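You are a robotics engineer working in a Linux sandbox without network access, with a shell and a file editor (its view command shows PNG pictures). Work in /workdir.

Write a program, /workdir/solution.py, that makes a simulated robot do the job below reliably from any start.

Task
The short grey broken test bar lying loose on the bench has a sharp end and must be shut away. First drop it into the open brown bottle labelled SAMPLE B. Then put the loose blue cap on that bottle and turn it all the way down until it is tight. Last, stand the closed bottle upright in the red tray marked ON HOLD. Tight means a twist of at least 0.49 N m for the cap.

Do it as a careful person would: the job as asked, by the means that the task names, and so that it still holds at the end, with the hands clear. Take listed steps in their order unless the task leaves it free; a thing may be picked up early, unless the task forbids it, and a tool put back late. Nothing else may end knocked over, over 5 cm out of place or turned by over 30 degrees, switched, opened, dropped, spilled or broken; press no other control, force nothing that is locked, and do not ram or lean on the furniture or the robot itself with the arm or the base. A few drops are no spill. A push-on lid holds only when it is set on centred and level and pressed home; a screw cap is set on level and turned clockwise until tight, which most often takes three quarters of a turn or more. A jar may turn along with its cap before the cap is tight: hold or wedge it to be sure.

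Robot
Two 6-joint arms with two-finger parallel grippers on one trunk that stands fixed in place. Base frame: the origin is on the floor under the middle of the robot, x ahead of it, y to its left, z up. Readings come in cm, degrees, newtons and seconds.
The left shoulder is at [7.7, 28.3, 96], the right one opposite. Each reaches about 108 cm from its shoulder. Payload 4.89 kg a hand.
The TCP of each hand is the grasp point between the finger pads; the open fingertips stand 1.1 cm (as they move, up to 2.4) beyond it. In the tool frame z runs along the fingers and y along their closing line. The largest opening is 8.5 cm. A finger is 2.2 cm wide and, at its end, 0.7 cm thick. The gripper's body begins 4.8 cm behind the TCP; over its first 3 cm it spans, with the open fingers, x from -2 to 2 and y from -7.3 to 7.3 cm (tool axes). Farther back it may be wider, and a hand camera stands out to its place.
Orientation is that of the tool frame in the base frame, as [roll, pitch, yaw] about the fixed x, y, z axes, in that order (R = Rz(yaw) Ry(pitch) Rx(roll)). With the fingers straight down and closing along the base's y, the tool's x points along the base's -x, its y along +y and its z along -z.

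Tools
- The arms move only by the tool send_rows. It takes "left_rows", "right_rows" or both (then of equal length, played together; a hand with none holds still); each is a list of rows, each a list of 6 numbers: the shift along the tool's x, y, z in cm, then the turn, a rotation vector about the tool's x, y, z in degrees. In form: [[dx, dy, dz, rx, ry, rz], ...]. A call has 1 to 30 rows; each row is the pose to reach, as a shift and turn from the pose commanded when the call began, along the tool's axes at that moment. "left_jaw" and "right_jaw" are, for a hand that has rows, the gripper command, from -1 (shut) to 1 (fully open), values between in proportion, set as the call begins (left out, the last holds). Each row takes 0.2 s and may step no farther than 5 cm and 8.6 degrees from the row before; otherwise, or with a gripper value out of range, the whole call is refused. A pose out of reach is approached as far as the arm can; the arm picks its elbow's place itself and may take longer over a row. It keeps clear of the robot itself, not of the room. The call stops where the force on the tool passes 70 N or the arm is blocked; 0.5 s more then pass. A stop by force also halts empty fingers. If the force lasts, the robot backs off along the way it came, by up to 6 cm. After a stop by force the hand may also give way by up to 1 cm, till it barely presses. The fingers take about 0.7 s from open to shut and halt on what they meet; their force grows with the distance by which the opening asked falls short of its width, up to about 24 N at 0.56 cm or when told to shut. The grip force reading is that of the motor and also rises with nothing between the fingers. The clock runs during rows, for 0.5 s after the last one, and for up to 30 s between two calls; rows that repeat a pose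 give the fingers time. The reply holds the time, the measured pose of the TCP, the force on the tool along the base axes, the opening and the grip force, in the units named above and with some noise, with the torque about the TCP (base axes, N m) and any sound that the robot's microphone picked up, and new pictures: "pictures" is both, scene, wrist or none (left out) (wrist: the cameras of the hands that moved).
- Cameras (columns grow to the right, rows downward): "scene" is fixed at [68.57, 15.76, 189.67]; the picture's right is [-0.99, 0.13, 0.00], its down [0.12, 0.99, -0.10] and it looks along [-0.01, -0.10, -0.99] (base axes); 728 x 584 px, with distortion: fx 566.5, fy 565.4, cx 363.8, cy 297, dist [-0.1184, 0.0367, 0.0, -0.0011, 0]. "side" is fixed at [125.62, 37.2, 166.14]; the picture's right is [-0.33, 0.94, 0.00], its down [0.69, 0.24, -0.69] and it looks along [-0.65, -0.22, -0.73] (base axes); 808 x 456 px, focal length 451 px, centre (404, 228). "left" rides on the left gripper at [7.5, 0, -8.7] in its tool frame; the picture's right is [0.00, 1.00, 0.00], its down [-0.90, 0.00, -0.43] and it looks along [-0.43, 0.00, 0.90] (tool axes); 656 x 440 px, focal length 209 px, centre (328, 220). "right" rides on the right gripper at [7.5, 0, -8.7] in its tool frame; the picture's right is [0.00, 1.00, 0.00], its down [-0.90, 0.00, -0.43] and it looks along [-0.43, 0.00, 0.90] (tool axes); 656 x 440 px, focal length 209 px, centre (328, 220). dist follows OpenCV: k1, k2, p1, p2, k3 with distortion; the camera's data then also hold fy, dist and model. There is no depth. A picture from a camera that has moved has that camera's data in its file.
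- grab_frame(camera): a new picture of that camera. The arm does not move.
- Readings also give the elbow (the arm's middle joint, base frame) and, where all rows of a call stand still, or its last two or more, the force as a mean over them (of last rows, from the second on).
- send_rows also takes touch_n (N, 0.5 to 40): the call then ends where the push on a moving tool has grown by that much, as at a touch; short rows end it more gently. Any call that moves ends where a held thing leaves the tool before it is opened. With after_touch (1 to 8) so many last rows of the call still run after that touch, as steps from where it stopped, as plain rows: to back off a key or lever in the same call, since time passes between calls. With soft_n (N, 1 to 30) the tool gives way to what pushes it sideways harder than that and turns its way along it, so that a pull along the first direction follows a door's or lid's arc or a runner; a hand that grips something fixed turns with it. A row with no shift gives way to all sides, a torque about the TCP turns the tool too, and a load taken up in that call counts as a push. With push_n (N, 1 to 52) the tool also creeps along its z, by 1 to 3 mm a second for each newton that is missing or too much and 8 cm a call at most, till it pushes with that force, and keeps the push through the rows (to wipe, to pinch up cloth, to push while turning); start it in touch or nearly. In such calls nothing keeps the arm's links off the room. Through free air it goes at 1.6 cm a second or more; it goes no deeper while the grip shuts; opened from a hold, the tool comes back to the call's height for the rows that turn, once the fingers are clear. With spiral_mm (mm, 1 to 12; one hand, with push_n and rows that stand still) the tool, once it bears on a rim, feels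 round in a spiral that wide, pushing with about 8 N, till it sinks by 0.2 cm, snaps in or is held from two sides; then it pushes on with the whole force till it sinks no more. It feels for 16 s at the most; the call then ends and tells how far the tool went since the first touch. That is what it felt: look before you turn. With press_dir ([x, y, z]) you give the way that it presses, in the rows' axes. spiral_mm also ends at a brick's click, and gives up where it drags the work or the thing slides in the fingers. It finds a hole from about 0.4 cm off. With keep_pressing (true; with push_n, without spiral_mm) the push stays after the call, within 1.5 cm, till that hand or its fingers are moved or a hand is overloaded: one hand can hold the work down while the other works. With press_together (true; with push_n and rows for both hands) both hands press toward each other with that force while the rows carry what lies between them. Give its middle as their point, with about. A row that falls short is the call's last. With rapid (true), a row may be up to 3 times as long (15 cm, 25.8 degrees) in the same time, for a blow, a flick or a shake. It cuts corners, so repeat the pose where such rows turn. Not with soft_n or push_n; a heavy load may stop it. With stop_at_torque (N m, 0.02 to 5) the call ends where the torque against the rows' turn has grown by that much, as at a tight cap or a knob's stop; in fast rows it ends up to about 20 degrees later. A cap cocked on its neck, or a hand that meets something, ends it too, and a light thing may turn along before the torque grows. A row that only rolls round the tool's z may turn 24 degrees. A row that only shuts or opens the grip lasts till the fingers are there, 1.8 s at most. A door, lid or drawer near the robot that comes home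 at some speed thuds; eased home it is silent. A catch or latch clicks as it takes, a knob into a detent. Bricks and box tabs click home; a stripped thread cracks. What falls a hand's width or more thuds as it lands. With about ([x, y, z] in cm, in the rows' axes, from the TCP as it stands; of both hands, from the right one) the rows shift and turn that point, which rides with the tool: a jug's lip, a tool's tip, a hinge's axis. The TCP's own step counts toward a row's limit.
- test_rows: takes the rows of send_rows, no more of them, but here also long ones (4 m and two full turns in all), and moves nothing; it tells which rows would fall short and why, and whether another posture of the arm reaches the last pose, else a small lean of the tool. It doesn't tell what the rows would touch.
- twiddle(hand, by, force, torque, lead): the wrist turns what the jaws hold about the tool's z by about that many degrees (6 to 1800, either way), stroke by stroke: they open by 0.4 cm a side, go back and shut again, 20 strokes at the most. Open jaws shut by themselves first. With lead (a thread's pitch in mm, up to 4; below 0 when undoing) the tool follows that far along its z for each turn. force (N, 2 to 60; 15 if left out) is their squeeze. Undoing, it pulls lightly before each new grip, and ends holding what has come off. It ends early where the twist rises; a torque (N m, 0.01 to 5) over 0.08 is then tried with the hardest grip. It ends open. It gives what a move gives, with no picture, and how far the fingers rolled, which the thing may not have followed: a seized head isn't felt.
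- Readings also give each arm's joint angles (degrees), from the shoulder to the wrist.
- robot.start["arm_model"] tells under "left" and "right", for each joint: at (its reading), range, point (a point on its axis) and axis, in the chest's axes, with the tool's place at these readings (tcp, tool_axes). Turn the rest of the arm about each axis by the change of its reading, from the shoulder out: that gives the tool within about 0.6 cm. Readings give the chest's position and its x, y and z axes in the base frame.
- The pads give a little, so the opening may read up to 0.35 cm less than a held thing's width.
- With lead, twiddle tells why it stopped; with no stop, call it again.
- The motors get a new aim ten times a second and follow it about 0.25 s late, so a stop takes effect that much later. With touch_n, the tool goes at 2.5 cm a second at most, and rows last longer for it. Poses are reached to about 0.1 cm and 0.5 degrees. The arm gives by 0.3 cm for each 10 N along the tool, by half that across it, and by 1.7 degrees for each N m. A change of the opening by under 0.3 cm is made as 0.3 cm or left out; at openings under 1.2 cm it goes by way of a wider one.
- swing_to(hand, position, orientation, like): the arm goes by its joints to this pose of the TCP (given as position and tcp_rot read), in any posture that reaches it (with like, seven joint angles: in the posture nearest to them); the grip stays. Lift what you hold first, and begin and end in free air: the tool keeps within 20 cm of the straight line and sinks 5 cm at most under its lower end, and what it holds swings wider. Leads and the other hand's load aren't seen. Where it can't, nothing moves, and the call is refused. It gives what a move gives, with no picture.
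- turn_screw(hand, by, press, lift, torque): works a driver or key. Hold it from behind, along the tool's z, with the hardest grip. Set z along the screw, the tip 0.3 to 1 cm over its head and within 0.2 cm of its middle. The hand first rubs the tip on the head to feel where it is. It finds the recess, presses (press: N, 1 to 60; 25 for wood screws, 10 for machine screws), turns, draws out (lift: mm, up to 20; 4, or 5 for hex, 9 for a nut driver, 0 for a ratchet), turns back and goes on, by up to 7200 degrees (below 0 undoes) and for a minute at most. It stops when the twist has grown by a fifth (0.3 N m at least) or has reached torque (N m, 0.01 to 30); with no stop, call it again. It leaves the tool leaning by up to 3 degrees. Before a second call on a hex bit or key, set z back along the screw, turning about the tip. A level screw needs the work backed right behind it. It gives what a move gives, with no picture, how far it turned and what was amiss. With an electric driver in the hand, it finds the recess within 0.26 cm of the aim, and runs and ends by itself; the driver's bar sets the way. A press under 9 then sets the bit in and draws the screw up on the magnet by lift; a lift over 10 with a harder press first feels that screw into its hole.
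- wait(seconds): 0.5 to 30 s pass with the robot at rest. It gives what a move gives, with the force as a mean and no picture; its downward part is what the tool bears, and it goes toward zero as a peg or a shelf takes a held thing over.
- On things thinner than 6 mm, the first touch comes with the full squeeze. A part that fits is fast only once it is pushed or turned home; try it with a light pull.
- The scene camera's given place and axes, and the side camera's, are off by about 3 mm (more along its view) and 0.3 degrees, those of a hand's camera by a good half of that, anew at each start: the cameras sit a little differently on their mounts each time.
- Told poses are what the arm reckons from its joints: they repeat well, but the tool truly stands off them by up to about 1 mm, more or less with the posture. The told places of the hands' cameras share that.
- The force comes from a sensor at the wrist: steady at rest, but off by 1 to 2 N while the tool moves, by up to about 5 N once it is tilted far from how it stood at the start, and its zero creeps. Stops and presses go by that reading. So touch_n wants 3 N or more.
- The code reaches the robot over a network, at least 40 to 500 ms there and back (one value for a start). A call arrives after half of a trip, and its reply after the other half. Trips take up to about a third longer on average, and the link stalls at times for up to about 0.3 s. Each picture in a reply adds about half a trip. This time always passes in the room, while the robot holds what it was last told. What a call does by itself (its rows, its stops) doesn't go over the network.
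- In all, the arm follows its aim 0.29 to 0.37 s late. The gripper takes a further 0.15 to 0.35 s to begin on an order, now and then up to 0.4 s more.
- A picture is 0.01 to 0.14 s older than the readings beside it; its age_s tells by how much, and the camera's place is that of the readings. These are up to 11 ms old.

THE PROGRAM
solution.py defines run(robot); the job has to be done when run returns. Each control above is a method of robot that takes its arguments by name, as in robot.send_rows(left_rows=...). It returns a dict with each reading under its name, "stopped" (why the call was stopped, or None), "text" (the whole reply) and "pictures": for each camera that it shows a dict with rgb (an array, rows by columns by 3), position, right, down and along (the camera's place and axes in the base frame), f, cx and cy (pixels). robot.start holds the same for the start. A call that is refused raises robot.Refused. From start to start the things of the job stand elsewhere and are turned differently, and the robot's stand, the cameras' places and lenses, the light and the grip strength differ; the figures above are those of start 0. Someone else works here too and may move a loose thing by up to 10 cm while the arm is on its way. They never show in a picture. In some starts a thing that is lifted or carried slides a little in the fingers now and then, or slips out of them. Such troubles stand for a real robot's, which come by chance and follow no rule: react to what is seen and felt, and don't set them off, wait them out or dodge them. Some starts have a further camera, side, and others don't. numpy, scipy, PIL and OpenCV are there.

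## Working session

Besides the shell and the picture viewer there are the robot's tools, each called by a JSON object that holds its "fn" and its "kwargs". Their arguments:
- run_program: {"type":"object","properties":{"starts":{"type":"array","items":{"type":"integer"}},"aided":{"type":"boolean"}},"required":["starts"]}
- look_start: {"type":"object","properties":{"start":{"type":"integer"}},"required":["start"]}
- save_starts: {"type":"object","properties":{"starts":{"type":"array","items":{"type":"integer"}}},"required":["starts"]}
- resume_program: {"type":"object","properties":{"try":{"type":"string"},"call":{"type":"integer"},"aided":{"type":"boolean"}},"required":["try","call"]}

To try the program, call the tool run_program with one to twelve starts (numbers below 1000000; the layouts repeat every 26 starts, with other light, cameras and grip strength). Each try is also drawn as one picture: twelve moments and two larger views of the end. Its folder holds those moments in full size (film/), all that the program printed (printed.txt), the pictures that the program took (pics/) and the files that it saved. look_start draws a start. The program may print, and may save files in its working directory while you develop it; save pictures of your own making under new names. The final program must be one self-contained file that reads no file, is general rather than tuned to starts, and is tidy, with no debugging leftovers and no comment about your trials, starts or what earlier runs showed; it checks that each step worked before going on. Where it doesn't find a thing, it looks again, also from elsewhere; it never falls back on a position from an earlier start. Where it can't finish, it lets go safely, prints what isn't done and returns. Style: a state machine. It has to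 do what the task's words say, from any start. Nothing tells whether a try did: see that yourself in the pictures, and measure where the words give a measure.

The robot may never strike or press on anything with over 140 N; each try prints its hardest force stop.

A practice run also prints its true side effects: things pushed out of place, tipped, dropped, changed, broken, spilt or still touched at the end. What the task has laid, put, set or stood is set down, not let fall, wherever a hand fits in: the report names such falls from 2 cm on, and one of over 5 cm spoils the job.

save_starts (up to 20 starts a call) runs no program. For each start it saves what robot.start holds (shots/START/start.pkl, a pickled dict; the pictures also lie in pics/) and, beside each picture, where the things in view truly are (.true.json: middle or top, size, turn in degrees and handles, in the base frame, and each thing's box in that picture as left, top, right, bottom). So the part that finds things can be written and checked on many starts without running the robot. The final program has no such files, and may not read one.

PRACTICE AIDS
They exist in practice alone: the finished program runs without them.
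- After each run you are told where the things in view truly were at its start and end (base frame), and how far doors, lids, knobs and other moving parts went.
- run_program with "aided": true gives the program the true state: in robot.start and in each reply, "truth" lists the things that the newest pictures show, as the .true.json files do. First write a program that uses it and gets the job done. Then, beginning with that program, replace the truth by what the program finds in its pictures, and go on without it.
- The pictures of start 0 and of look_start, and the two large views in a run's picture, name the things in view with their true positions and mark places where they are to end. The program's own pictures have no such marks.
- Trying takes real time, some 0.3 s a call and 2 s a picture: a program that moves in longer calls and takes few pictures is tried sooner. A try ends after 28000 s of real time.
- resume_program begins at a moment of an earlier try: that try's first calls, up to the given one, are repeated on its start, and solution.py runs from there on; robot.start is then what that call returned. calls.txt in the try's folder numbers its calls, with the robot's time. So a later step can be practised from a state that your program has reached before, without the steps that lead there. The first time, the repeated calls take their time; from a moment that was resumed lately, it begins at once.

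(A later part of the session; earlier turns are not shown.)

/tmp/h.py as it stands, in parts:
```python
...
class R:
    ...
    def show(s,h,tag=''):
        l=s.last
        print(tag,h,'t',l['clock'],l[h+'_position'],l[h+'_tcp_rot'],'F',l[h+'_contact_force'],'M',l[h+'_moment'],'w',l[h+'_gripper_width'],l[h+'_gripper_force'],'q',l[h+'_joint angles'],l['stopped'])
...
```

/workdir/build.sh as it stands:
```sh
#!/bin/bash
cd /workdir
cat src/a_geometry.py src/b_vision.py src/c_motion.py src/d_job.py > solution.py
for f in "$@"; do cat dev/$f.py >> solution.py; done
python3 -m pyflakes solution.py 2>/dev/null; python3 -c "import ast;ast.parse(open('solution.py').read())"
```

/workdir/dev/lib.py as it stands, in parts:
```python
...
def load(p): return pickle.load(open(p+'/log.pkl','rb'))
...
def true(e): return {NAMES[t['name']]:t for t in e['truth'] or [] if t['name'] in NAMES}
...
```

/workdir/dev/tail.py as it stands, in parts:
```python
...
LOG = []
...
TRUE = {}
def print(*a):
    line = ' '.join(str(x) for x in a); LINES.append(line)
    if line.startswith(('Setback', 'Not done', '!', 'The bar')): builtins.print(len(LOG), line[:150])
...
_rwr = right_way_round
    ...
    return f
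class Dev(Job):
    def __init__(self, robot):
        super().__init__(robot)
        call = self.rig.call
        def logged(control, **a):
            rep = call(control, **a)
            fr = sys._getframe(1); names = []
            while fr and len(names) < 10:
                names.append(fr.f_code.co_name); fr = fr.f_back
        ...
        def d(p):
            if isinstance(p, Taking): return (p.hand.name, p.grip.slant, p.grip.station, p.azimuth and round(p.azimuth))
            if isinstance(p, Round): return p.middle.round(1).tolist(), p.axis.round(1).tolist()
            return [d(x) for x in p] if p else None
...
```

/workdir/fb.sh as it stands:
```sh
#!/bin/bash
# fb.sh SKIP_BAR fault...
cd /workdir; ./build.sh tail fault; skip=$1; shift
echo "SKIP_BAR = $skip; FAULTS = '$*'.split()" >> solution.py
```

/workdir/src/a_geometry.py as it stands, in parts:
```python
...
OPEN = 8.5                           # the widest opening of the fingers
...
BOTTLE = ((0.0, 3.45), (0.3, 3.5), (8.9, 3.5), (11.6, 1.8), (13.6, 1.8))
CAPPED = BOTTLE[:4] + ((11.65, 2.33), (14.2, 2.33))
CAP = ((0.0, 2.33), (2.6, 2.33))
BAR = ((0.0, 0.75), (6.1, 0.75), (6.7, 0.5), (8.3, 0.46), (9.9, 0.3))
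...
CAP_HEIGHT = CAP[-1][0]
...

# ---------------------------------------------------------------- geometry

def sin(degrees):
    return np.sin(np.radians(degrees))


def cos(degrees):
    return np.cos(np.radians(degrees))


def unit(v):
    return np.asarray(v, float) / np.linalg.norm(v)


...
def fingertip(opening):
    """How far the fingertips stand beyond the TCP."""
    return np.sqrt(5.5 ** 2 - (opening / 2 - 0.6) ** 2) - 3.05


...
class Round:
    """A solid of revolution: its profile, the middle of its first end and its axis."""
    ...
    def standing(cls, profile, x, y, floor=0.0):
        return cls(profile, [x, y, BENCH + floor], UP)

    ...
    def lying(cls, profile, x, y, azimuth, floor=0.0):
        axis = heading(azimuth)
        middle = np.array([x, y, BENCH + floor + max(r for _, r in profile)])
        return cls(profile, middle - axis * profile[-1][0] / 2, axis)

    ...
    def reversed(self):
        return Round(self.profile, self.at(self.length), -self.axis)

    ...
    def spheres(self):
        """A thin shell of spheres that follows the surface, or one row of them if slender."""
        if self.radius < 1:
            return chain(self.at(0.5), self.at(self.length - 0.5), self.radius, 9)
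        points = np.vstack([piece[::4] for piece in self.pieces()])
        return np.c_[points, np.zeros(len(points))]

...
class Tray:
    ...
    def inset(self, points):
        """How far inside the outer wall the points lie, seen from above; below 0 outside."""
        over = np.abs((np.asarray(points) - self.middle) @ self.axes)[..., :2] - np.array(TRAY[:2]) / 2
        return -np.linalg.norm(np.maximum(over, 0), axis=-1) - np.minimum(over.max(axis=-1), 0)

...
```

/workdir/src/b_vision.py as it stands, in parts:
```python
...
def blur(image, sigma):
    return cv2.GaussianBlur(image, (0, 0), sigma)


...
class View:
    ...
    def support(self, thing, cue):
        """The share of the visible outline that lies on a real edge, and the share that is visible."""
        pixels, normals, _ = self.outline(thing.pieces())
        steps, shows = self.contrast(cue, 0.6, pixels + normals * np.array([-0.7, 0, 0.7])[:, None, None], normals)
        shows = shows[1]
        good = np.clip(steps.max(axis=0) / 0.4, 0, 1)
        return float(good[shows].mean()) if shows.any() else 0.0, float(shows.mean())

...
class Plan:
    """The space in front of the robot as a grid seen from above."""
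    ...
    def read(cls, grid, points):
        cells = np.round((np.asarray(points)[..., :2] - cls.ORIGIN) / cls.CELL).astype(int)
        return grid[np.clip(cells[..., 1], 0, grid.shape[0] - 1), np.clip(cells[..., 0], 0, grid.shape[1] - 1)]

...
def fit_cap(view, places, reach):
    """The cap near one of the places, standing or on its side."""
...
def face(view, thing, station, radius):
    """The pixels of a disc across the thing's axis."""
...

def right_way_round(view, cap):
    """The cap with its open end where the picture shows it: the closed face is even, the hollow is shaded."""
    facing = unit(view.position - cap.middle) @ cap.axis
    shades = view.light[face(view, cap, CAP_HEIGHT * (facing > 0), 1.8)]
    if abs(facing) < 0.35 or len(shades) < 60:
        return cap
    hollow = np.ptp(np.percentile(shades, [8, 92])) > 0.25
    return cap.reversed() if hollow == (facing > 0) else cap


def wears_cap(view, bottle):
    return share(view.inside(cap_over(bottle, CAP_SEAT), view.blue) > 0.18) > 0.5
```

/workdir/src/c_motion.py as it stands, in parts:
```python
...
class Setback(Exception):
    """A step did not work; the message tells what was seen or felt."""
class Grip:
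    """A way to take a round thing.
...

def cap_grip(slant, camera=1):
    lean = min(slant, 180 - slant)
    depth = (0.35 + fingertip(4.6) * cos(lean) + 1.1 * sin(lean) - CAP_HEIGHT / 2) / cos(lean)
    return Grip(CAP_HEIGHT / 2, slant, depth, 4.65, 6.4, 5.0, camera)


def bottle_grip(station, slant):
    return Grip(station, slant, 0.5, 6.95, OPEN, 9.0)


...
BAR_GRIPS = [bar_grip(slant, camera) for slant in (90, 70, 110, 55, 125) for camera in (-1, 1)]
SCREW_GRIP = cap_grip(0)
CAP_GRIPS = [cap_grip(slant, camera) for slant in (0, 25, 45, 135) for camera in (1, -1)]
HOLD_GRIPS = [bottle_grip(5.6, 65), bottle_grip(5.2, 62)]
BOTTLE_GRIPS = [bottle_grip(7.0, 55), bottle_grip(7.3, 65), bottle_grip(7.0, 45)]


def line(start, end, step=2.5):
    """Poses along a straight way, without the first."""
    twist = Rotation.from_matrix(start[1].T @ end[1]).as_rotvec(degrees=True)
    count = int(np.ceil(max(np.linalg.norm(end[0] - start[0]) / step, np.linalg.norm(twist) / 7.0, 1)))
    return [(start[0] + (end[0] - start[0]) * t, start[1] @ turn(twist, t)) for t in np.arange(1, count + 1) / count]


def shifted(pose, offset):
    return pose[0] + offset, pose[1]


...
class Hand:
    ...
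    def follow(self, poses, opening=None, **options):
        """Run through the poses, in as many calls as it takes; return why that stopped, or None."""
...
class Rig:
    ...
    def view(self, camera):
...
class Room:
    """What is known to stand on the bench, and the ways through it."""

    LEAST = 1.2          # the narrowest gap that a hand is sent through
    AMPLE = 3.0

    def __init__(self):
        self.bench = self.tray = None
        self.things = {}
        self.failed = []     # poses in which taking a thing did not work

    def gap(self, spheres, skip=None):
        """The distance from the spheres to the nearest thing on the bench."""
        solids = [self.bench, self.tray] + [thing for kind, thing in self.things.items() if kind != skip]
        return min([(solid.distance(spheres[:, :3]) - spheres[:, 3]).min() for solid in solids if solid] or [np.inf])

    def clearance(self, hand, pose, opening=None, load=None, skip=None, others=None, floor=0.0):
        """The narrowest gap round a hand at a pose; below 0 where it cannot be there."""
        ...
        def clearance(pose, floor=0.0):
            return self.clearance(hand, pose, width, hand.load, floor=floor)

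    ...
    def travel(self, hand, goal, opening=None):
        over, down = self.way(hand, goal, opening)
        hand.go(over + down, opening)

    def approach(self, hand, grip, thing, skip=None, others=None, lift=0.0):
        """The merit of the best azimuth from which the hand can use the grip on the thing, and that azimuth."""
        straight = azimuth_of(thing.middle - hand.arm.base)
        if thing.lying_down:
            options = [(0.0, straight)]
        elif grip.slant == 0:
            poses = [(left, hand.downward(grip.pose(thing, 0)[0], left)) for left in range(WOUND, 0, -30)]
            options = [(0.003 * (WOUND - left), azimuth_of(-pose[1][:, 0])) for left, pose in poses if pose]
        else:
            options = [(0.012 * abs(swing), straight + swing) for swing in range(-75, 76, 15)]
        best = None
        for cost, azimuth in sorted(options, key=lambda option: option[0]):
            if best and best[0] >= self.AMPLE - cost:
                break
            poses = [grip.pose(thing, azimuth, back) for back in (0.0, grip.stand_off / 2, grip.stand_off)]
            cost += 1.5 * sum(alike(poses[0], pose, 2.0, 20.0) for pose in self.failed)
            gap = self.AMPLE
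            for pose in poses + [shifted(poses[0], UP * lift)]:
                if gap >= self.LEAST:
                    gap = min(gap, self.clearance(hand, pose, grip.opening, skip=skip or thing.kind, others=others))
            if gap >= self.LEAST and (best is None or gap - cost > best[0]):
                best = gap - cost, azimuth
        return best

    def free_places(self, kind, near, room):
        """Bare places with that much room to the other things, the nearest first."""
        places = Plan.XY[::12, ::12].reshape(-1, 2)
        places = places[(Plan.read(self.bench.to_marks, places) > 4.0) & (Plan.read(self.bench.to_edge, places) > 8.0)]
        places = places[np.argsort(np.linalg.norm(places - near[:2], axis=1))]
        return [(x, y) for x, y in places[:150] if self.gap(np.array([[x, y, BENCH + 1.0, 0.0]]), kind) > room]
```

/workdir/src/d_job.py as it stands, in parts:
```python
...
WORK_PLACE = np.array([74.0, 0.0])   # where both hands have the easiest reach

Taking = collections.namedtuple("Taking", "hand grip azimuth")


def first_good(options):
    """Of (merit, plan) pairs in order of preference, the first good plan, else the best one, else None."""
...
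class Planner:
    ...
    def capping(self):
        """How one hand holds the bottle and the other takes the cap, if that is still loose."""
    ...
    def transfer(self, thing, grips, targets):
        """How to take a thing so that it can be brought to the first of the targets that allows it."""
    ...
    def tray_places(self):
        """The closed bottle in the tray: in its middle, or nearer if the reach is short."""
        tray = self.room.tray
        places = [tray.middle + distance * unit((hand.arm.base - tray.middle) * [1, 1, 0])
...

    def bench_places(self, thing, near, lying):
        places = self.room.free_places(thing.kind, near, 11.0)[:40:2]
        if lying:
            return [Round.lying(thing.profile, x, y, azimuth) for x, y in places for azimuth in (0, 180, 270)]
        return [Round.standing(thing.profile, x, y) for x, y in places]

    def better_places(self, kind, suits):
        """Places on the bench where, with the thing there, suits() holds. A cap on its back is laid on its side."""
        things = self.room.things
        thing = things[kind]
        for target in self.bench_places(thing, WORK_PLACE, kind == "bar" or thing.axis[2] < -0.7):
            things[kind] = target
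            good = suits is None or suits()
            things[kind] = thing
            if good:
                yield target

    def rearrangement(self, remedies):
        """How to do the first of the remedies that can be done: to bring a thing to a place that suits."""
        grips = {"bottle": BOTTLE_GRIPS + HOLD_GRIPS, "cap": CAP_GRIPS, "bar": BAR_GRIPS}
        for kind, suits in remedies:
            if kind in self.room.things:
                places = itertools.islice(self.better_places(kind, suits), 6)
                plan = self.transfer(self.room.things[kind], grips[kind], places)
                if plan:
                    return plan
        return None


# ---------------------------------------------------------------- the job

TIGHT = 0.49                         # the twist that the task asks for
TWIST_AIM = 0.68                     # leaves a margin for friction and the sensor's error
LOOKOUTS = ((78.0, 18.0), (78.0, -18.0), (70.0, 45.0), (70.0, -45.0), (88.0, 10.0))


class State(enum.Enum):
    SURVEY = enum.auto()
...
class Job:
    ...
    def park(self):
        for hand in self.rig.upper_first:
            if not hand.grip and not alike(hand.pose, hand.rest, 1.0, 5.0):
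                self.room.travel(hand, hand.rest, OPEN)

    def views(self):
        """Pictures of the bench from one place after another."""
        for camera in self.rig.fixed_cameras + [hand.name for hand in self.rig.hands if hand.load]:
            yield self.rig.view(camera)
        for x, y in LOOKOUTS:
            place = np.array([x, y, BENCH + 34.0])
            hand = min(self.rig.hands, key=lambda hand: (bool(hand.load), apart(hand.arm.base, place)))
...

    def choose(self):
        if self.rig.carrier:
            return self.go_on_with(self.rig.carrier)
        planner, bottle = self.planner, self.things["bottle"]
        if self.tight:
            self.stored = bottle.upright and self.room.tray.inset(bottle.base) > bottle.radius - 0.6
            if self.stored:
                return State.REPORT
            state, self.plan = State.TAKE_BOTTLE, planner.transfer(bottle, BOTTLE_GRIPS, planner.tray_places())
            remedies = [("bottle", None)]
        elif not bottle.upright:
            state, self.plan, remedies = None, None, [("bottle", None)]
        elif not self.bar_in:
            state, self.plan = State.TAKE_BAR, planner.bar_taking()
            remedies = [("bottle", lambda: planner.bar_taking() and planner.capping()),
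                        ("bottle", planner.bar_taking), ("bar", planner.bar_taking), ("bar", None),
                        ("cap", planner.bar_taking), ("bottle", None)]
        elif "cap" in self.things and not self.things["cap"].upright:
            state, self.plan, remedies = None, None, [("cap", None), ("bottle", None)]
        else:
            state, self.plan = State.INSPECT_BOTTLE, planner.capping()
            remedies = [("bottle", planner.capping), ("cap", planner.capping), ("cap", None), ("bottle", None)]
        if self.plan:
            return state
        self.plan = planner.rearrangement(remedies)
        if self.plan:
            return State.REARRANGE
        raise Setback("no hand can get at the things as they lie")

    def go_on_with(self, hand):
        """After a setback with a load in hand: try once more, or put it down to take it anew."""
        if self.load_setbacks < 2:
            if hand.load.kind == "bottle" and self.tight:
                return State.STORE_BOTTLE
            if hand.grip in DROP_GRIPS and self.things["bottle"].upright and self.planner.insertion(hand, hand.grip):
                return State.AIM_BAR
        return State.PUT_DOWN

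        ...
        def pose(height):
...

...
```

View /workdir/v/a.png

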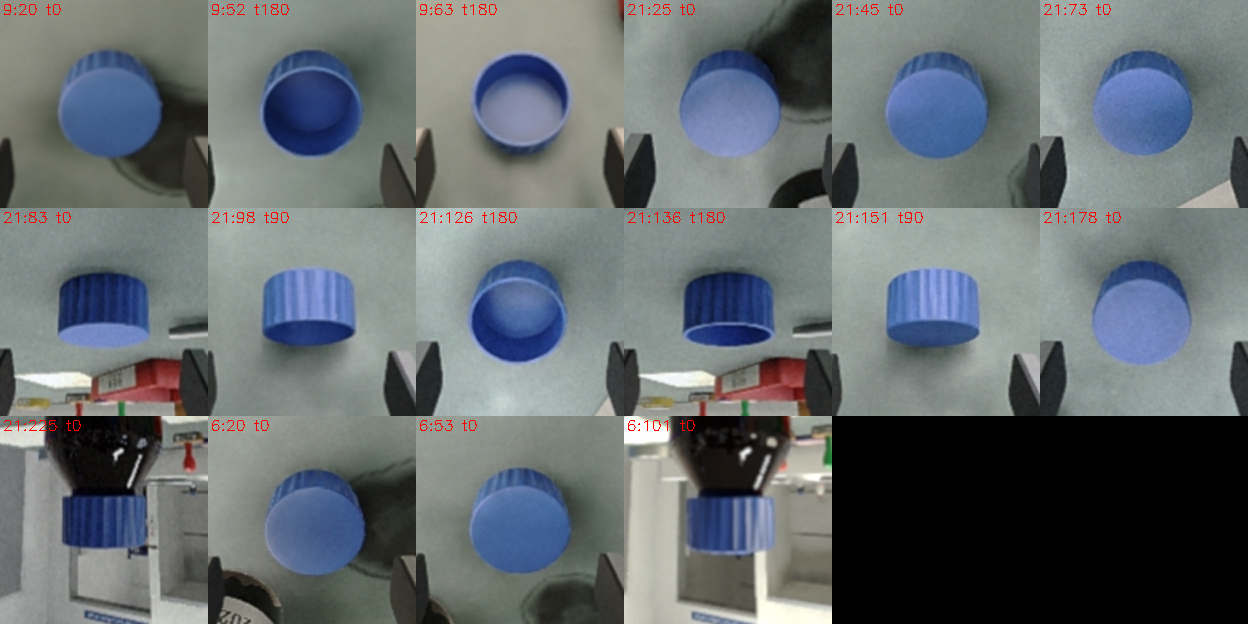

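```bash
cd /workdir && grep -B3 "Setback in rearrange: the bottle" runs/017_start9/dev.txt | cut -c1-170; python3 - <<'E'
from dev.lib import *
res=[]
for p in sorted(glob.glob('runs/01[567]_*')):
    L=load(p)
    for i,e in enumerate(L):
        if e['control']=='grab_frame' and e['who'][1] in('take','sight') and 'cap' in true(e) and 'cap' in e['things'] and 'mind_bottle' not in e['who']:
            t=true(e)['cap']; c=np.array(t['centre'])
            if np.linalg.norm(pose(e,list(e['pictures'])[0])[0]-c)<9.5 and c[2]<84:
                v=view(e); cap=fit_cap(v,[c],1.5)
                if cap is None: print(p,i,'none'); continue
                facing=unit(v.position-cap.middle)@cap.axis
                m=face(v,cap,CAP_HEIGHT*(facing>0),1.9); ys,xs=np.nonzero(m); A=np.c_[xs,ys,np.ones(len(xs))]; s=blur(v.light,1.0)[m]
                r=s-A@np.linalg.lstsq(A,s,rcond=None)[0]
                res.append((t['tilt'],round(facing,2),round(float(r.std()),3),p[5:]+':'+str(i),np.round(v.support(cap,'blue')[0],2)))
for r in sorted(res): print(*r)
E
```

```text
REARRANGE
   refit 77 mind_bottle bottle err [ 0.06 -0.2   0.  ] was [-0.1   0.63  0.  ] [array([0.95, 1.  ])]
   refit 79 take bottle err FAILED was [-6.7  -2.67  0.  ] [array([0.13, 1.  ])]
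Setback in rearrange: the bottle is not where it was.
0 0.33 0.007 017_start21:83 1.0
0 0.37 0.01 016_start16:54 0.96
0 0.8 0.017 016_start16:43 1.0
0 0.89 0.016 017_start21:178 1.0
0 0.89 0.017 015_start15:41 1.0
0 0.89 0.021 015_start4:40 1.0
0 0.89 0.021 016_start19:62 1.0
0 0.89 0.022 015_start12:54 1.0
0 0.89 0.022 015_start14:69 1.0
0 0.89 0.022 017_start3:18 0.96
0 0.89 0.023 015_start2:39 1.0
0 0.89 0.029 016_start18:45 1.0
0 0.89 0.032 016_start16:91 1.0
0 0.9 0.013 017_start9:20 1.0
0 0.9 0.017 017_start6:53 1.0
0 0.9 0.021 016_start14:58 1.0
0 0.9 0.021 017_start21:45 1.0
0 0.9 0.024 017_start21:25 1.0
0 0.9 0.034 017_start6:20 1.0
0 0.9 0.042 017_start21:73 1.0
0 0.91 0.025 016_start20:59 1.0
0 0.91 0.03 016_start17:44 1.0
90 -0.35 0.03 017_start21:151 1.0
90 -0.34 0.076 017_start21:98 1.0
180 0.32 0.11 017_start21:136 1.0
180 0.89 0.159 017_start21:126 1.0
180 0.91 0.13 017_start9:52 1.0
180 0.96 0.204 017_start9:63 1.0
```

```bash
cd /workdir && cat > dev/ed.py <<'E'
def sub(f,a,b):
    f={'A':'src/a_geometry.py','V':'src/b_vision.py','M':'src/c_motion.py','J':'src/d_job.py','T':'dev/tail.py','F':'dev/fault.py'}.get(f,f)
    s=open('/workdir/'+f).read(); assert s.count(a)==1,(f,a,s.count(a)); open('/workdir/'+f,'w').write(s.replace(a,b))
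def between(f,a,b,new):
    f={'A':'src/a_geometry.py','V':'src/b_vision.py','M':'src/c_motion.py','J':'src/d_job.py','T':'dev/tail.py','F':'dev/fault.py'}.get(f,f)
    s=open('/workdir/'+f).read(); i=s.index(a); j=s.index(b,i); open('/workdir/'+f,'w').write(s[:i]+new+s[j:])
E
python3 - <<'E'
from dev.ed import *
between('V','def right_way_round','def wears_cap','''def right_way_round(view, cap):
    """The cap with its open end where the picture shows it: the closed face is smooth, the hollow has edges."""
    facing = unit(view.position - cap.middle) @ cap.axis
    rows, columns = np.nonzero(face(view, cap, CAP_HEIGHT * (facing > 0), 1.9))
    if abs(facing) < 0.6 or len(rows) < 200:
        return cap
    shades, ramps = blur(view.light, 1.0)[rows, columns], np.c_[rows, columns, np.ones(len(rows))]
    hollow = np.std(shades - ramps @ np.linalg.lstsq(ramps, shades, rcond=None)[0]) > 0.08
    return cap.reversed() if hollow == (facing > 0) else cap


''')
between('T','def right_way_round','class Dev','''def right_way_round(view, cap):
    f = _rwr(view, cap); t = TRUE.get('cap')
    if not f.upright or t and t['tilt']: print('   hollow', len(LOG), 'axis', f.axis, 'true tilt', t and t.get('tilt'))
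    return f
''')
sub('M','''CAP_GRIPS = [cap_grip(slant, camera) for slant in (0, 25, 45, 135) for camera in (1, -1)]
''','''CAP_GRIPS = [cap_grip(slant, camera) for slant in (0, 25, 45, 90, 135) for camera in (1, -1)]
''')
sub('M','''def cap_grip(slant, camera=1):
    lean = min(slant, 180 - slant)
    depth = (0.35 + fingertip(4.6) * cos(lean) + 1.1 * sin(lean) - CAP_HEIGHT / 2) / cos(lean)
''','''def cap_grip(slant, camera=1):
    """With the fingertips just off the bench when the cap stands; at slant 90, from above when it lies."""
    lean = min(slant, 180 - slant) % 90
    depth = (0.35 + fingertip(4.6) * cos(lean) + 1.1 * sin(lean) - CAP_HEIGHT / 2) / cos(lean)
''')
sub('M','''    def approach(self, hand, grip, thing''','''    def edge_away(self, hand):
        """Shift a hemmed-in hand a little toward where it has most room."""
        poses = [shifted(hand.pose, 3.0 * unit(way)) for way in itertools.product((0, -1, 1), repeat=3) if any(way)]
        best = max([hand.pose] + poses, key=lambda pose: min(self.clearance(hand, pose, load=hand.load), 8.0))
        hand.follow(line(hand.pose, best, 1.0))

    def approach(self, hand, grip, thing''')
between('J','    def bench_places','# -----------','''    def bench_places(self, thing, near, lying):
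        places = self.room.free_places(thing.kind, near, 11.0)[:40:2]
        if lying:
            return [Round.lying(thing.profile, x, y, azimuth) for x, y in places for azimuth in (270, 90, 0, 180)]
        return [Round.standing(thing.profile, x, y) for x, y in places]

    def better_places(self, remedy):
        """Places on the bench where the thing would suit."""
        things = self.room.things
        thing = things[remedy.kind]
        for target in self.bench_places(thing, WORK_PLACE, remedy.lying):
            things[remedy.kind] = target
            good = remedy.suits is None or remedy.suits()
            things[remedy.kind] = thing
            if good:
                yield target

    def rearrangement(self, *remedies):
        """How to carry out the first of the remedies that can be carried out."""
        grips = {"bottle": BOTTLE_GRIPS + HOLD_GRIPS, "cap": CAP_GRIPS, "bar": BAR_GRIPS}
        for remedy in remedies:
            if remedy.kind in self.room.things:
                places = itertools.islice(self.better_places(remedy), 12 if remedy.lying else 6)
                plan = self.transfer(self.room.things[remedy.kind], grips[remedy.kind], places)
                if plan:
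                    return plan
        return None

    def righting(self, kind):
        """How to stand an overturned thing up; failing that, how to lay it so that it can be stood up next."""
        def direct():
            return self.rearrangement(Remedy(kind))

        return direct() or self.rearrangement(Remedy(kind, direct, lying=True), Remedy("bottle"), Remedy("cap"))


''')
sub('J','''Taking = collections.namedtuple("Taking", "hand grip azimuth")
''','''Taking = collections.namedtuple("Taking", "hand grip azimuth")
# To bring a thing, standing or lying, to a place where suits() holds.
Remedy = collections.namedtuple("Remedy", "kind suits lying", defaults=(None, False))
''')
between('J','    def choose(self):','    def go_on_with','''    def choose(self):
        if self.rig.carrier:
            return self.go_on_with(self.rig.carrier)
        planner, bottle, cap = self.planner, self.things["bottle"], self.things.get("cap")
        self.stored = self.tight and bottle.upright and self.room.tray.inset(bottle.base) > bottle.radius - 0.6
        if self.stored:
            return State.REPORT
        if not bottle.upright:
            return self.decide(State.REARRANGE, planner.righting("bottle"))
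        if self.tight:
            plan = planner.transfer(bottle, BOTTLE_GRIPS, planner.tray_places())
            return self.decide(State.TAKE_BOTTLE, plan, Remedy("bottle"))
        if not self.bar_in:
            suits = planner.bar_taking
            return self.decide(State.TAKE_BAR, suits(), Remedy("bottle", lambda: suits() and planner.capping()),
                               Remedy("bottle", suits), Remedy("bar", suits, lying=True), Remedy("cap", suits),
                               Remedy("bar", lying=True), Remedy("bottle"))
        if cap and not cap.upright:
            return self.decide(State.REARRANGE, planner.righting("cap"))
        suits = planner.capping
        return self.decide(State.INSPECT_BOTTLE, suits(), Remedy("bottle", suits), Remedy("cap", suits),
                           Remedy("cap"), Remedy("bottle"))

    def decide(self, state, plan, *remedies):
        """Go on to the state if there is a plan for it; else first move something."""
        self.plan = plan or self.planner.rearrangement(*remedies)
        if not self.plan:
            raise Setback("no hand can get at the things as they lie")
        return state if plan else State.REARRANGE

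''')
sub('J','''                self.room.travel(hand, hand.rest, OPEN)

''','''                try:
                    self.room.travel(hand, hand.rest, OPEN)
                except Setback:
                    for either in (hand.other, hand):
                        self.room.edge_away(either)
                    raise

''')
E
cat > dev/t_odd.py <<'E'
# offline: random odd postures; does the chain of plans reach the next main step?
import sys; sys.path.insert(0,'/workdir')
sys.argv+=['0']
from dev.t_plan import *
kind,seed,n=sys.argv[1],int(sys.argv[2]),int(sys.argv[3]); rng=np.random.default_rng(seed); res=[]
for s in rng.integers(0,26,n):
    J=job(s); T=J.things; t0=time.time(); b=T['bottle'].base
    for _ in range(99):
        c=(b[:2]+T['cap'].base[:2])/2 if kind!='bar' else (b[:2]+T['bar'].middle[:2])/2
        x,y=c+rng.normal(0,7,2); az=rng.uniform(0,360)
        if kind=='cap': t=Round.lying(CAP,x,y,az) if rng.random()<.5 else Round.standing(CAP,x,y).reversed()
        if kind=='bar': t=Round.lying(BAR,x,y,az)
        if kind=='bottle': t=Round.lying(BOTTLE,x,y,az)
        if kind=='capped': t=Round.lying(CAPPED,x,y,az)
        sp=t.spheres()
        if J.room.gap(sp,t.kind)>0.1 and Plan.read(J.room.bench.to_edge,t.middle)>2: break
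    T[t.kind]=t
    if kind in('cap','capped'): J.bar_in=True; del T['bar']
    if kind=='capped': J.tight=J.cap_on=True; del T['cap']
    out=f"{s} {t.middle[:2]} ax {t.axis} bot {b[:2]}"; ok=False
    for _ in range(6):
        t1=time.time()
        try: st=J.choose()
        except Setback as e: out+=' FAIL'; break
        if st is not State.REARRANGE: ok=True; break
        g=J.plan[1]; out+=f' | {g.kind} {d(J.plan[0])} {g.middle[:2]} {g.axis.round()} {time.time()-t1:.0f}s'.replace("'",''); T[g.kind]=g
    res.append((ok,_))
    if not ok or _>2 or time.time()-t0>20: print('OK ' if ok else 'BAD',out[:250])
print(kind,'ok',sum(r[0] for r in res),'of',n,'steps',np.bincount([r[1] for r in res if r[0]]))
E
./build.sh; nproc; for k in cap bar bottle capped; do (OMP_NUM_THREADS=1 timeout 500 python3 dev/t_odd.py $k 1 30 > /tmp/o_$k.txt 2>&1 &); done; sleep 200; tail -n 14 /tmp/o_*.txt
```

```text
2
==> /tmp/o_bar.txt <==
BAD 22 [82.4 -1.4] ax [ 0.3 -0.9  0. ] bot [ 91.2 -17.3] | bottle (r, 55, 16) [73. 12.] [0. 0. 1.] 1s | bottle (l, 55, -24) [73. 12.] [0. 0. 1.] 1s | bottle (l, 55, -24) [73. 12.] [0. 0. 1.] 1s | bottle (l, 55, -24) [73. 12.] [0. 0. 1.] 1s | bottle (l, 5
BAD 16 [85.9  5.6] ax [-0.8  0.6  0. ] bot [ 84.9 -18. ] | bottle (r, 55, 17) [ 76. -24.] [0. 0. 1.] 2s | bottle (r, 55, 14) [ 76. -24.] [0. 0. 1.] 2s | bottle (r, 55, 14) [ 76. -24.] [0. 0. 1.] 1s | bottle (r, 55, 14) [ 76. -24.] [0. 0. 1.] 1s | bottle 
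bar ok 28 of 30 steps [25  3]

==> /tmp/o_bottle.txt <==
BAD 19 [79.8 -8.9] ax [ 1.  -0.1  0. ] bot [ 86.3 -20.8] | cap (r, 45, 81) [ 73. -27.] [0. 0. 1.] 1s | cap (r, 0, 157) [ 73. -27.] [0. 0. 1.] 0s | cap (r, 0, 157) [ 73. -27.] [0. 0. 1.] 0s | cap (r, 0, 157) [ 73. -27.] [0. 0. 1.] 0s | cap (r, 0, 157) [ 7
BAD 24 [76.9  4. ] ax [ 1.  -0.2  0. ] bot [77.3  9.8] | cap (r, 0, 113) [ 85. -12.] [0. 0. 1.] 0s | cap (r, 0, 168) [ 85. -12.] [0. 0. 1.] 1s | cap (r, 0, 168) [ 85. -12.] [0. 0. 1.] 0s | cap (r, 0, 168) [ 85. -12.] [0. 0. 1.] 0s | cap (r, 0, 168) [ 85.
BAD 6 [77.6  5.8] ax [ 0.9 -0.5  0. ] bot [74.6  3.7] | cap (r, 0, 84) [ 79. -12.] [0. 0. 1.] 1s | cap (r, 0, 169) [ 79. -12.] [0. 0. 1.] 0s | cap (r, 0, 169) [ 79. -12.] [0. 0. 1.] 0s | cap (r, 0, 169) [ 79. -12.] [0. 0. 1.] 0s | cap (r, 0, 169) [ 79. -
BAD 7 [78.9 -1.7] ax [ 1.  -0.1  0. ] bot [71.9  1.8] | cap (r, 0, 167) [ 85. -18.] [0. 0. 1.] 0s | cap (r, 0, 164) [ 85. -18.] [0. 0. 1.] 0s | cap (r, 0, 164) [ 85. -18.] [0. 0. 1.] 0s | cap (r, 0, 164) [ 85. -18.] [0. 0. 1.] 0s | cap (r, 0, 164) [ 85. 
bottle ok 26 of 30 steps [ 0 25  1]

==> /tmp/o_cap.txt <==

==> /tmp/o_capped.txt <==
BAD 19 [79.8 -8.9] ax [ 1.  -0.1  0. ] bot [ 86.3 -20.8] FAIL
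BAD 24 [76.9  4. ] ax [ 1.  -0.2  0. ] bot [77.3  9.8] FAIL
BAD 7 [78.9 -1.7] ax [ 1.  -0.1  0. ] bot [71.9  1.8] FAIL
capped ok 27 of 30 steps [ 0 27]
```

```bash
cd /workdir && cat /tmp/o_cap.txt | cut -c1-230; python3 - <<'E'
from dev.ed import *
between('J','    def choose(self):','    def go_on_with','''    def choose(self):
        if self.rig.carrier:
            return self.go_on_with(self.rig.carrier)
        planner, bottle, cap = self.planner, self.things["bottle"], self.things.get("cap")
        self.stored = self.tight and bottle.upright and self.room.tray.inset(bottle.base) > bottle.radius - 0.6
        if self.stored:
            return State.REPORT
        if not bottle.upright:
            return self.stand_up("bottle")
        if self.tight:
            return self.decide(State.TAKE_BOTTLE, planner.storing, Remedy("bottle", planner.storing))
        if not self.bar_in:
            suits = planner.bar_taking
            return self.decide(State.TAKE_BAR, suits, Remedy("bottle", lambda: suits() and planner.capping()),
                               Remedy("bottle", suits), Remedy("bar", suits, lying=True), Remedy("cap", suits),
                               Remedy("bar", lying=True))
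        if cap and not cap.upright:
            return self.stand_up("cap")
        suits = planner.capping
        return self.decide(State.INSPECT_BOTTLE, suits, Remedy("bottle", suits), Remedy("cap", suits), Remedy("cap"))

    def stand_up(self, kind):
        """Right an overturned thing; failing that, first lay it so that it can be righted."""
        righting = functools.partial(self.planner.rearrangement, [Remedy(kind)])
        return self.decide(State.REARRANGE, righting, Remedy(kind, righting, lying=True))

    def decide(self, state, planning, *remedies):
        """Go on to the state if there is a plan for it, else first move something. Narrow gaps come last."""
        sure = [remedy for remedy in remedies if remedy.suits]
        for self.room.least, choices in ((Room.SAFE, sure), (Room.NARROW, [*remedies, Remedy("bottle")])):
            plan = planning()
            self.plan = plan or self.planner.rearrangement(choices)
            if self.plan:
                return state if plan else State.REARRANGE
        raise Setback("no hand can get at the things as they lie")

''')
between('J','    def righting','# -----------','\n')
sub('J','def rearrangement(self, *remedies)','def rearrangement(self, remedies)')
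sub('J','''    def bench_places(''','''    def storing(self):
        return self.transfer(self.room.things["bottle"], BOTTLE_GRIPS, self.tray_places())

    def bench_places(''')
sub('J','''BOTTLE_GRIPS + HOLD_GRIPS, "cap"''','''BOTTLE_GRIPS + HOLD_GRIPS + LYING_GRIPS, "cap"''')
sub('M','''def bottle_grip(station, slant):
    return Grip(station, slant, 0.5, 6.95, OPEN, 9.0)''','''def bottle_grip(station, slant, camera=1):
    return Grip(station, slant, 0.5, 6.95, OPEN, 9.0, camera)''')
sub('M','''bottle_grip(7.0, 45)]
''','''bottle_grip(7.0, 45)]
LYING_GRIPS = [bottle_grip(5.6, slant, camera) for slant in (90, 110) for camera in (1, -1)]
''')
sub('M','''    LEAST = 1.2          # the narrowest gap that a hand is sent through
    AMPLE = 3.0
''','''    NARROW, SAFE, AMPLE = 0.1, 1.2, 3.0
''')
sub('M','''        self.failed = []     # poses in which taking a thing did not work''','''        self.least = self.SAFE       # the narrowest gap that a hand is sent through
        self.failed = []             # poses in which taking a thing did not work''')
s=open('src/c_motion.py').read().replace('self.LEAST','self.least'); open('src/c_motion.py','w').write(s)
E
grep -n -A3 "return None$" src/d_job.py | head; ./build.sh; pkill -f t_odd; for k in cap bar; do (OMP_NUM_THREADS=1 timeout 500 python3 -u dev/t_odd.py $k 1 30 > /tmp/o_$k.txt 2>&1 &); done; sleep 150; tail -n 14 /tmp/o_cap.txt /tmp/o_bar.txt
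```

```text
OK  12 [79.5 -3.5] ax [-0.2  1.   0. ] bot [85.3 -1.8] | bottle (r, 55, 27) [70.  6.] [0. 0. 1.] 1s | cap (r, 90, 28) [ 82. -12.] [-0. -1.  0.] 1s | cap (r, 45, 22) [ 82. -12.] [0. 0. 1.] 0s
OK  19 [ 78.8 -16.5] ax [-0. -0. -1.] bot [ 86.3 -20.8] | cap (l, 135, -54) [73.  0.] [-0. -1.  0.] 1s | cap (r, 45, 32) [73.  0.] [0. 0. 1.] 0s | bottle (r, 55, 15) [76. 15.] [0. 0. 1.] 1s
OK  24 [94.7 -5.3] ax [-0. -0. -1.] bot [77.3  9.8] | cap (r, 135, 37) [ 82. -15.] [-0. -1.  0.] 1s | cap (r, 45, 20) [88.  0.] [0. 0. 1.] 0s | cap (l, 25, 33) [76. 27.] [0. 0. 1.] 2s
OK  3 [77.8 -5.2] ax [-0. -0. -1.] bot [79.4  7.7] | cap (r, 135, 27) [ 79. -15.] [-0. -1.  0.] 3s | cap (r, 45, 20) [85. -6.] [0. 0. 1.] 0s | bottle (l, 55, -25) [70.  0.] [0. 0. 1.] 0s
OK  22 [ 85.8 -19.6] ax [-0. -0. -1.] bot [ 91.2 -17.3] | cap (r, 135, 31) [73.  0.] [0. 1. 0.] 1s | cap (l, 45, -32) [73.  0.] [0. 0. 1.] 0s | bottle (r, 55, 16) [73. 15.] [0. 0. 1.] 0s
OK  10 [72.1 -1.9] ax [-0. -0. -1.] bot [66.8  0.8] | bottle (l, 55, -34) [70. 12.] [0. 0. 1.] 1s | cap (r, 135, 46) [ 76. -15.] [-0. -1.  0.] 1s | cap (r, 45, 21) [85. -9.] [0. 0. 1.] 0s
OK  19 [ 80.2 -15. ] ax [-0. -0. -1.] bot [ 86.3 -20.8] | cap (l, 135, -53) [73.  0.] [-0. -1.  0.] 1s | cap (r, 45, 32) [73.  0.] [0. 0. 1.] 0s | bottle (r, 55, 15) [76. 15.] [0. 0. 1.] 1s
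cap ok 30 of 30 steps [ 0  3 20  7]
135:        return None
136-
137-
138-# ---------------------------------------------------------------- the job
==> /tmp/o_cap.txt <==
OK  12 [79.5 -3.5] ax [-0.2  1.   0. ] bot [85.3 -1.8] | bottle (r, 55, 27) [70.  6.] [0. 0. 1.] 0s | cap (r, 90, 28) [ 82. -12.] [-0. -1.  0.] 0s | cap (r, 45, 22) [ 82. -12.] [0. 0. 1.] 0s
OK  19 [ 78.8 -16.5] ax [-0. -0. -1.] bot [ 86.3 -20.8] | cap (l, 135, -54) [73.  0.] [-0. -1.  0.] 0s | cap (r, 45, 32) [73.  0.] [0. 0. 1.] 0s | bottle (r, 55, 15) [76. 15.] [0. 0. 1.] 0s
OK  24 [94.7 -5.3] ax [-0. -0. -1.] bot [77.3  9.8] | cap (r, 135, 37) [ 82. -15.] [-0. -1.  0.] 0s | cap (r, 45, 20) [88.  0.] [0. 0. 1.] 0s | cap (l, 25, 33) [76. 27.] [0. 0. 1.] 1s
OK  3 [77.8 -5.2] ax [-0. -0. -1.] bot [79.4  7.7] | cap (r, 135, 27) [ 79. -15.] [-0. -1.  0.] 1s | cap (r, 45, 20) [85. -6.] [0. 0. 1.] 0s | bottle (l, 55, -25) [70.  0.] [0. 0. 1.] 0s
OK  22 [ 85.8 -19.6] ax [-0. -0. -1.] bot [ 91.2 -17.3] | cap (r, 135, 31) [73.  0.] [0. 1. 0.] 0s | cap (l, 45, -32) [73.  0.] [0. 0. 1.] 0s | bottle (r, 55, 16) [73. 15.] [0. 0. 1.] 0s
OK  19 [ 80.2 -15. ] ax [-0. -0. -1.] bot [ 86.3 -20.8] | cap (l, 135, -53) [73.  0.] [-0. -1.  0.] 0s | cap (r, 45, 32) [73.  0.] [0. 0. 1.] 0s | bottle (r, 55, 15) [76. 15.] [0. 0. 1.] 0s
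cap ok 30 of 30 steps [ 0  3 21  6]

==> /tmp/o_bar.txt <==
BAD 16 [85.9  5.6] ax [-0.8  0.6  0. ] bot [ 84.9 -18. ] | bottle (r, 55, 17) [ 76. -24.] [0. 0. 1.] 1s | bottle (r, 55, 14) [ 76. -24.] [0. 0. 1.] 1s | bottle (r, 55, 14) [ 76. -24.] [0. 0. 1.] 1s | bottle (r, 55, 14) [ 76. -24.] [0. 0. 1.] 1s | bottle 
bar ok 29 of 30 steps [26  3]
```

```bash
cd /workdir && for k in bottle capped; do (OMP_NUM_THREADS=1 timeout 500 python3 -u dev/t_odd.py $k 1 30 > /tmp/o_$k.txt 2>&1 &); done; sleep 70; tail -n 6 /tmp/o_bottle.txt /tmp/o_capped.txt; ./fb.sh False bar topple
cat > show.sh <<'E'
#!/bin/bash
# show.sh run pattern
cd /workdir; for d in runs/$1_start*; do echo "== $d"; grep -E "$2" $d/dev.txt | cut -c1-${3:-170} | uniq | head -${4:-40}; done
E
chmod +x show.sh
```

```text
==> /tmp/o_bottle.txt <==

==> /tmp/o_capped.txt <==
```

{"fn": "run_program", "kwargs": {"starts": [7,10,11,13], "aided": true}}

```text
start 7: the program ran to its end; ended at 358 s after 163 calls; force stops 0; side effects: none; picture: runs/018_start7/film.png
truly, at the start (base frame, cm): pulled bar half middle [75.0, 12.0, 80.8], turned 90.0 degrees; lab bottle middle [72.5, 1.2, 86.8], turned 170.0 degrees; red hold tray middle [102.5, 4.5, 81.5], turned 152.0 degrees; cap middle [77.0, -15.0, 81.3], turned 90.0 degrees
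truly, at the end (base frame, cm): lab bottle middle [101.4, 5.0, 87.2], turned -154.0 degrees; red hold tray middle [102.5, 4.5, 81.5], turned 152.0 degrees
truly, parts that move: third gauging bench drawer slides from 0 (shut) to 380 (open) mm: 0 at the start, 0 to 0 on the way, 0 at the end; fourth gauging bench top drawer slides from 0 (shut) to 380 (open) mm: 0 at the start, 0 to 0 on the way, 0 at the end
11 ! FAULT bar
13 ! at [ 66.13   5.69 101.99] [-0.09 -0.05 -0.99]
16 ! landed ([66.7, 6.0, 80.8], 90)
16 Setback in aim_bar: the left hand lost what it held.
124 ! FAULT topple
129 ! landed ([77.1, 1.0, 87.2], 12)
129 Setback in store_bottle: the right hand lost what it held.
141 Setback in store_bottle: the left hand lost what it held.

start 10: the program ran to its end; ended at 350 s after 163 calls; force stops 0; side effects: none; picture: runs/018_start10/film.png
truly, at the start (base frame, cm): pulled bar half middle [75.0, 22.0, 80.8], turned 90.0 degrees; lab bottle middle [66.6, 0.7, 86.8], turned 55.0 degrees; red hold tray middle [90.9, 11.8, 81.5], turned -79.0 degrees; cap middle [77.0, -5.0, 81.3], turned 90.0 degrees
truly, at the end (base frame, cm): lab bottle middle [91.2, 12.2, 87.2], turned -145.0 degrees; red hold tray middle [91.5, 12.0, 81.5], turned -79.0 degrees
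truly, parts that move: third gauging bench drawer slides from 0 (shut) to 380 (open) mm: 0 at the start, 0 to 0 on the way, 0 at the end; fourth gauging bench top drawer slides from 0 (shut) to 380 (open) mm: 0 at the start, 0 to 0 on the way, 0 at the end; fourth gauging bench middle drawer slides from 0 (shut) to 380 (open) mm: 0 at the start, 0 to 0 on the way, 0 at the end
12 ! FAULT bar
14 ! at [ 61.5    5.52 101.9 ] [-0.09 -0.04 -1.  ]
17 ! landed ([69.7, 10.0, 80.8], 90)
17 Setback in aim_bar: the left hand lost what it held.
112 ! FAULT topple
117 ! landed ([70.7, -4.3, 83.4], 91)
117 Setback in store_bottle: the left hand lost what it held.
143 Setback in store_bottle: the left hand lost what it held.

start 11: the program ran to its end; ended at 308 s after 149 calls; force stops 0; side effects: none; picture: runs/018_start11/film.png
truly, at the start (base frame, cm): pulled bar half middle [80.0, 17.0, 80.8], turned 90.0 degrees; lab bottle middle [71.6, -10.0, 86.8], turned 69.0 degrees; red hold tray middle [99.3, 9.4, 81.5], turned -78.0 degrees
truly, at the end (base frame, cm): lab bottle middle [99.3, 10.0, 87.2], turned -5.0 degrees; red hold tray middle [99.3, 9.4, 81.5], turned -78.0 degrees
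truly, parts that move: third gauging bench drawer slides from 0 (shut) to 380 (open) mm: 0 at the start, 0 to 0 on the way, 0 at the end; fourth gauging bench top drawer slides from 0 (shut) to 380 (open) mm: 0 at the start, 0 to 0 on the way, 0 at the end; fourth gauging bench middle drawer slides from 0 (shut) to 380 (open) mm: 0 at the start, 0 to 0 on the way, 0 at the end
12 ! FAULT bar
13 ! at [ 75.51   9.93 101.8 ] [-0.54 -0.83 -0.17]
16 ! landed ([78.9, 8.4, 80.8], 90)
16 Setback in aim_bar: the left hand lost what it held.
109 ! FAULT topple
114 ! landed ([77.0, -3.7, 83.4], 91)
114 Setback in store_bottle: the right hand lost what it held.

start 13: the program ran to its end; ended at 306 s after 142 calls; force stops 0; side effects: none; picture: runs/018_start13/film.png
truly, at the start (base frame, cm): pulled bar half middle [75.0, 17.0, 80.8], turned 90.0 degrees; lab bottle middle [65.9, -10.3, 86.8], turned 42.0 degrees; red hold tray middle [90.9, 9.9, 81.5], turned -5.0 degrees; cap middle [77.0, -10.0, 81.3], turned 90.0 degrees
truly, at the end (base frame, cm): lab bottle middle [89.6, 9.4, 87.2], turned 31.0 degrees; red hold tray middle [90.9, 9.9, 81.5], turned -5.0 degrees
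truly, parts that move: third gauging bench drawer slides from 0 (shut) to 380 (open) mm: 0 at the start, 0 to 0 on the way, 0 at the end; fourth gauging bench top drawer slides from 0 (shut) to 380 (open) mm: 0 at the start, 0 to 0 on the way, 0 at the end; fourth gauging bench middle drawer slides from 0 (shut) to 380 (open) mm: 0 at the start, 0 to 0 on the way, 0 at the end
12 ! FAULT bar
13 ! at [ 71.81  12.4  102.  ] [-0.37 -0.93 -0.05]
16 ! landed ([76.6, 11.3, 80.8], 90)
16 Setback in aim_bar: the left hand lost what it held.
116 ! FAULT topple
121 ! landed ([66.7, -11.7, 87.1], 8)
121 Setback in store_bottle: the right hand lost what it held.
```

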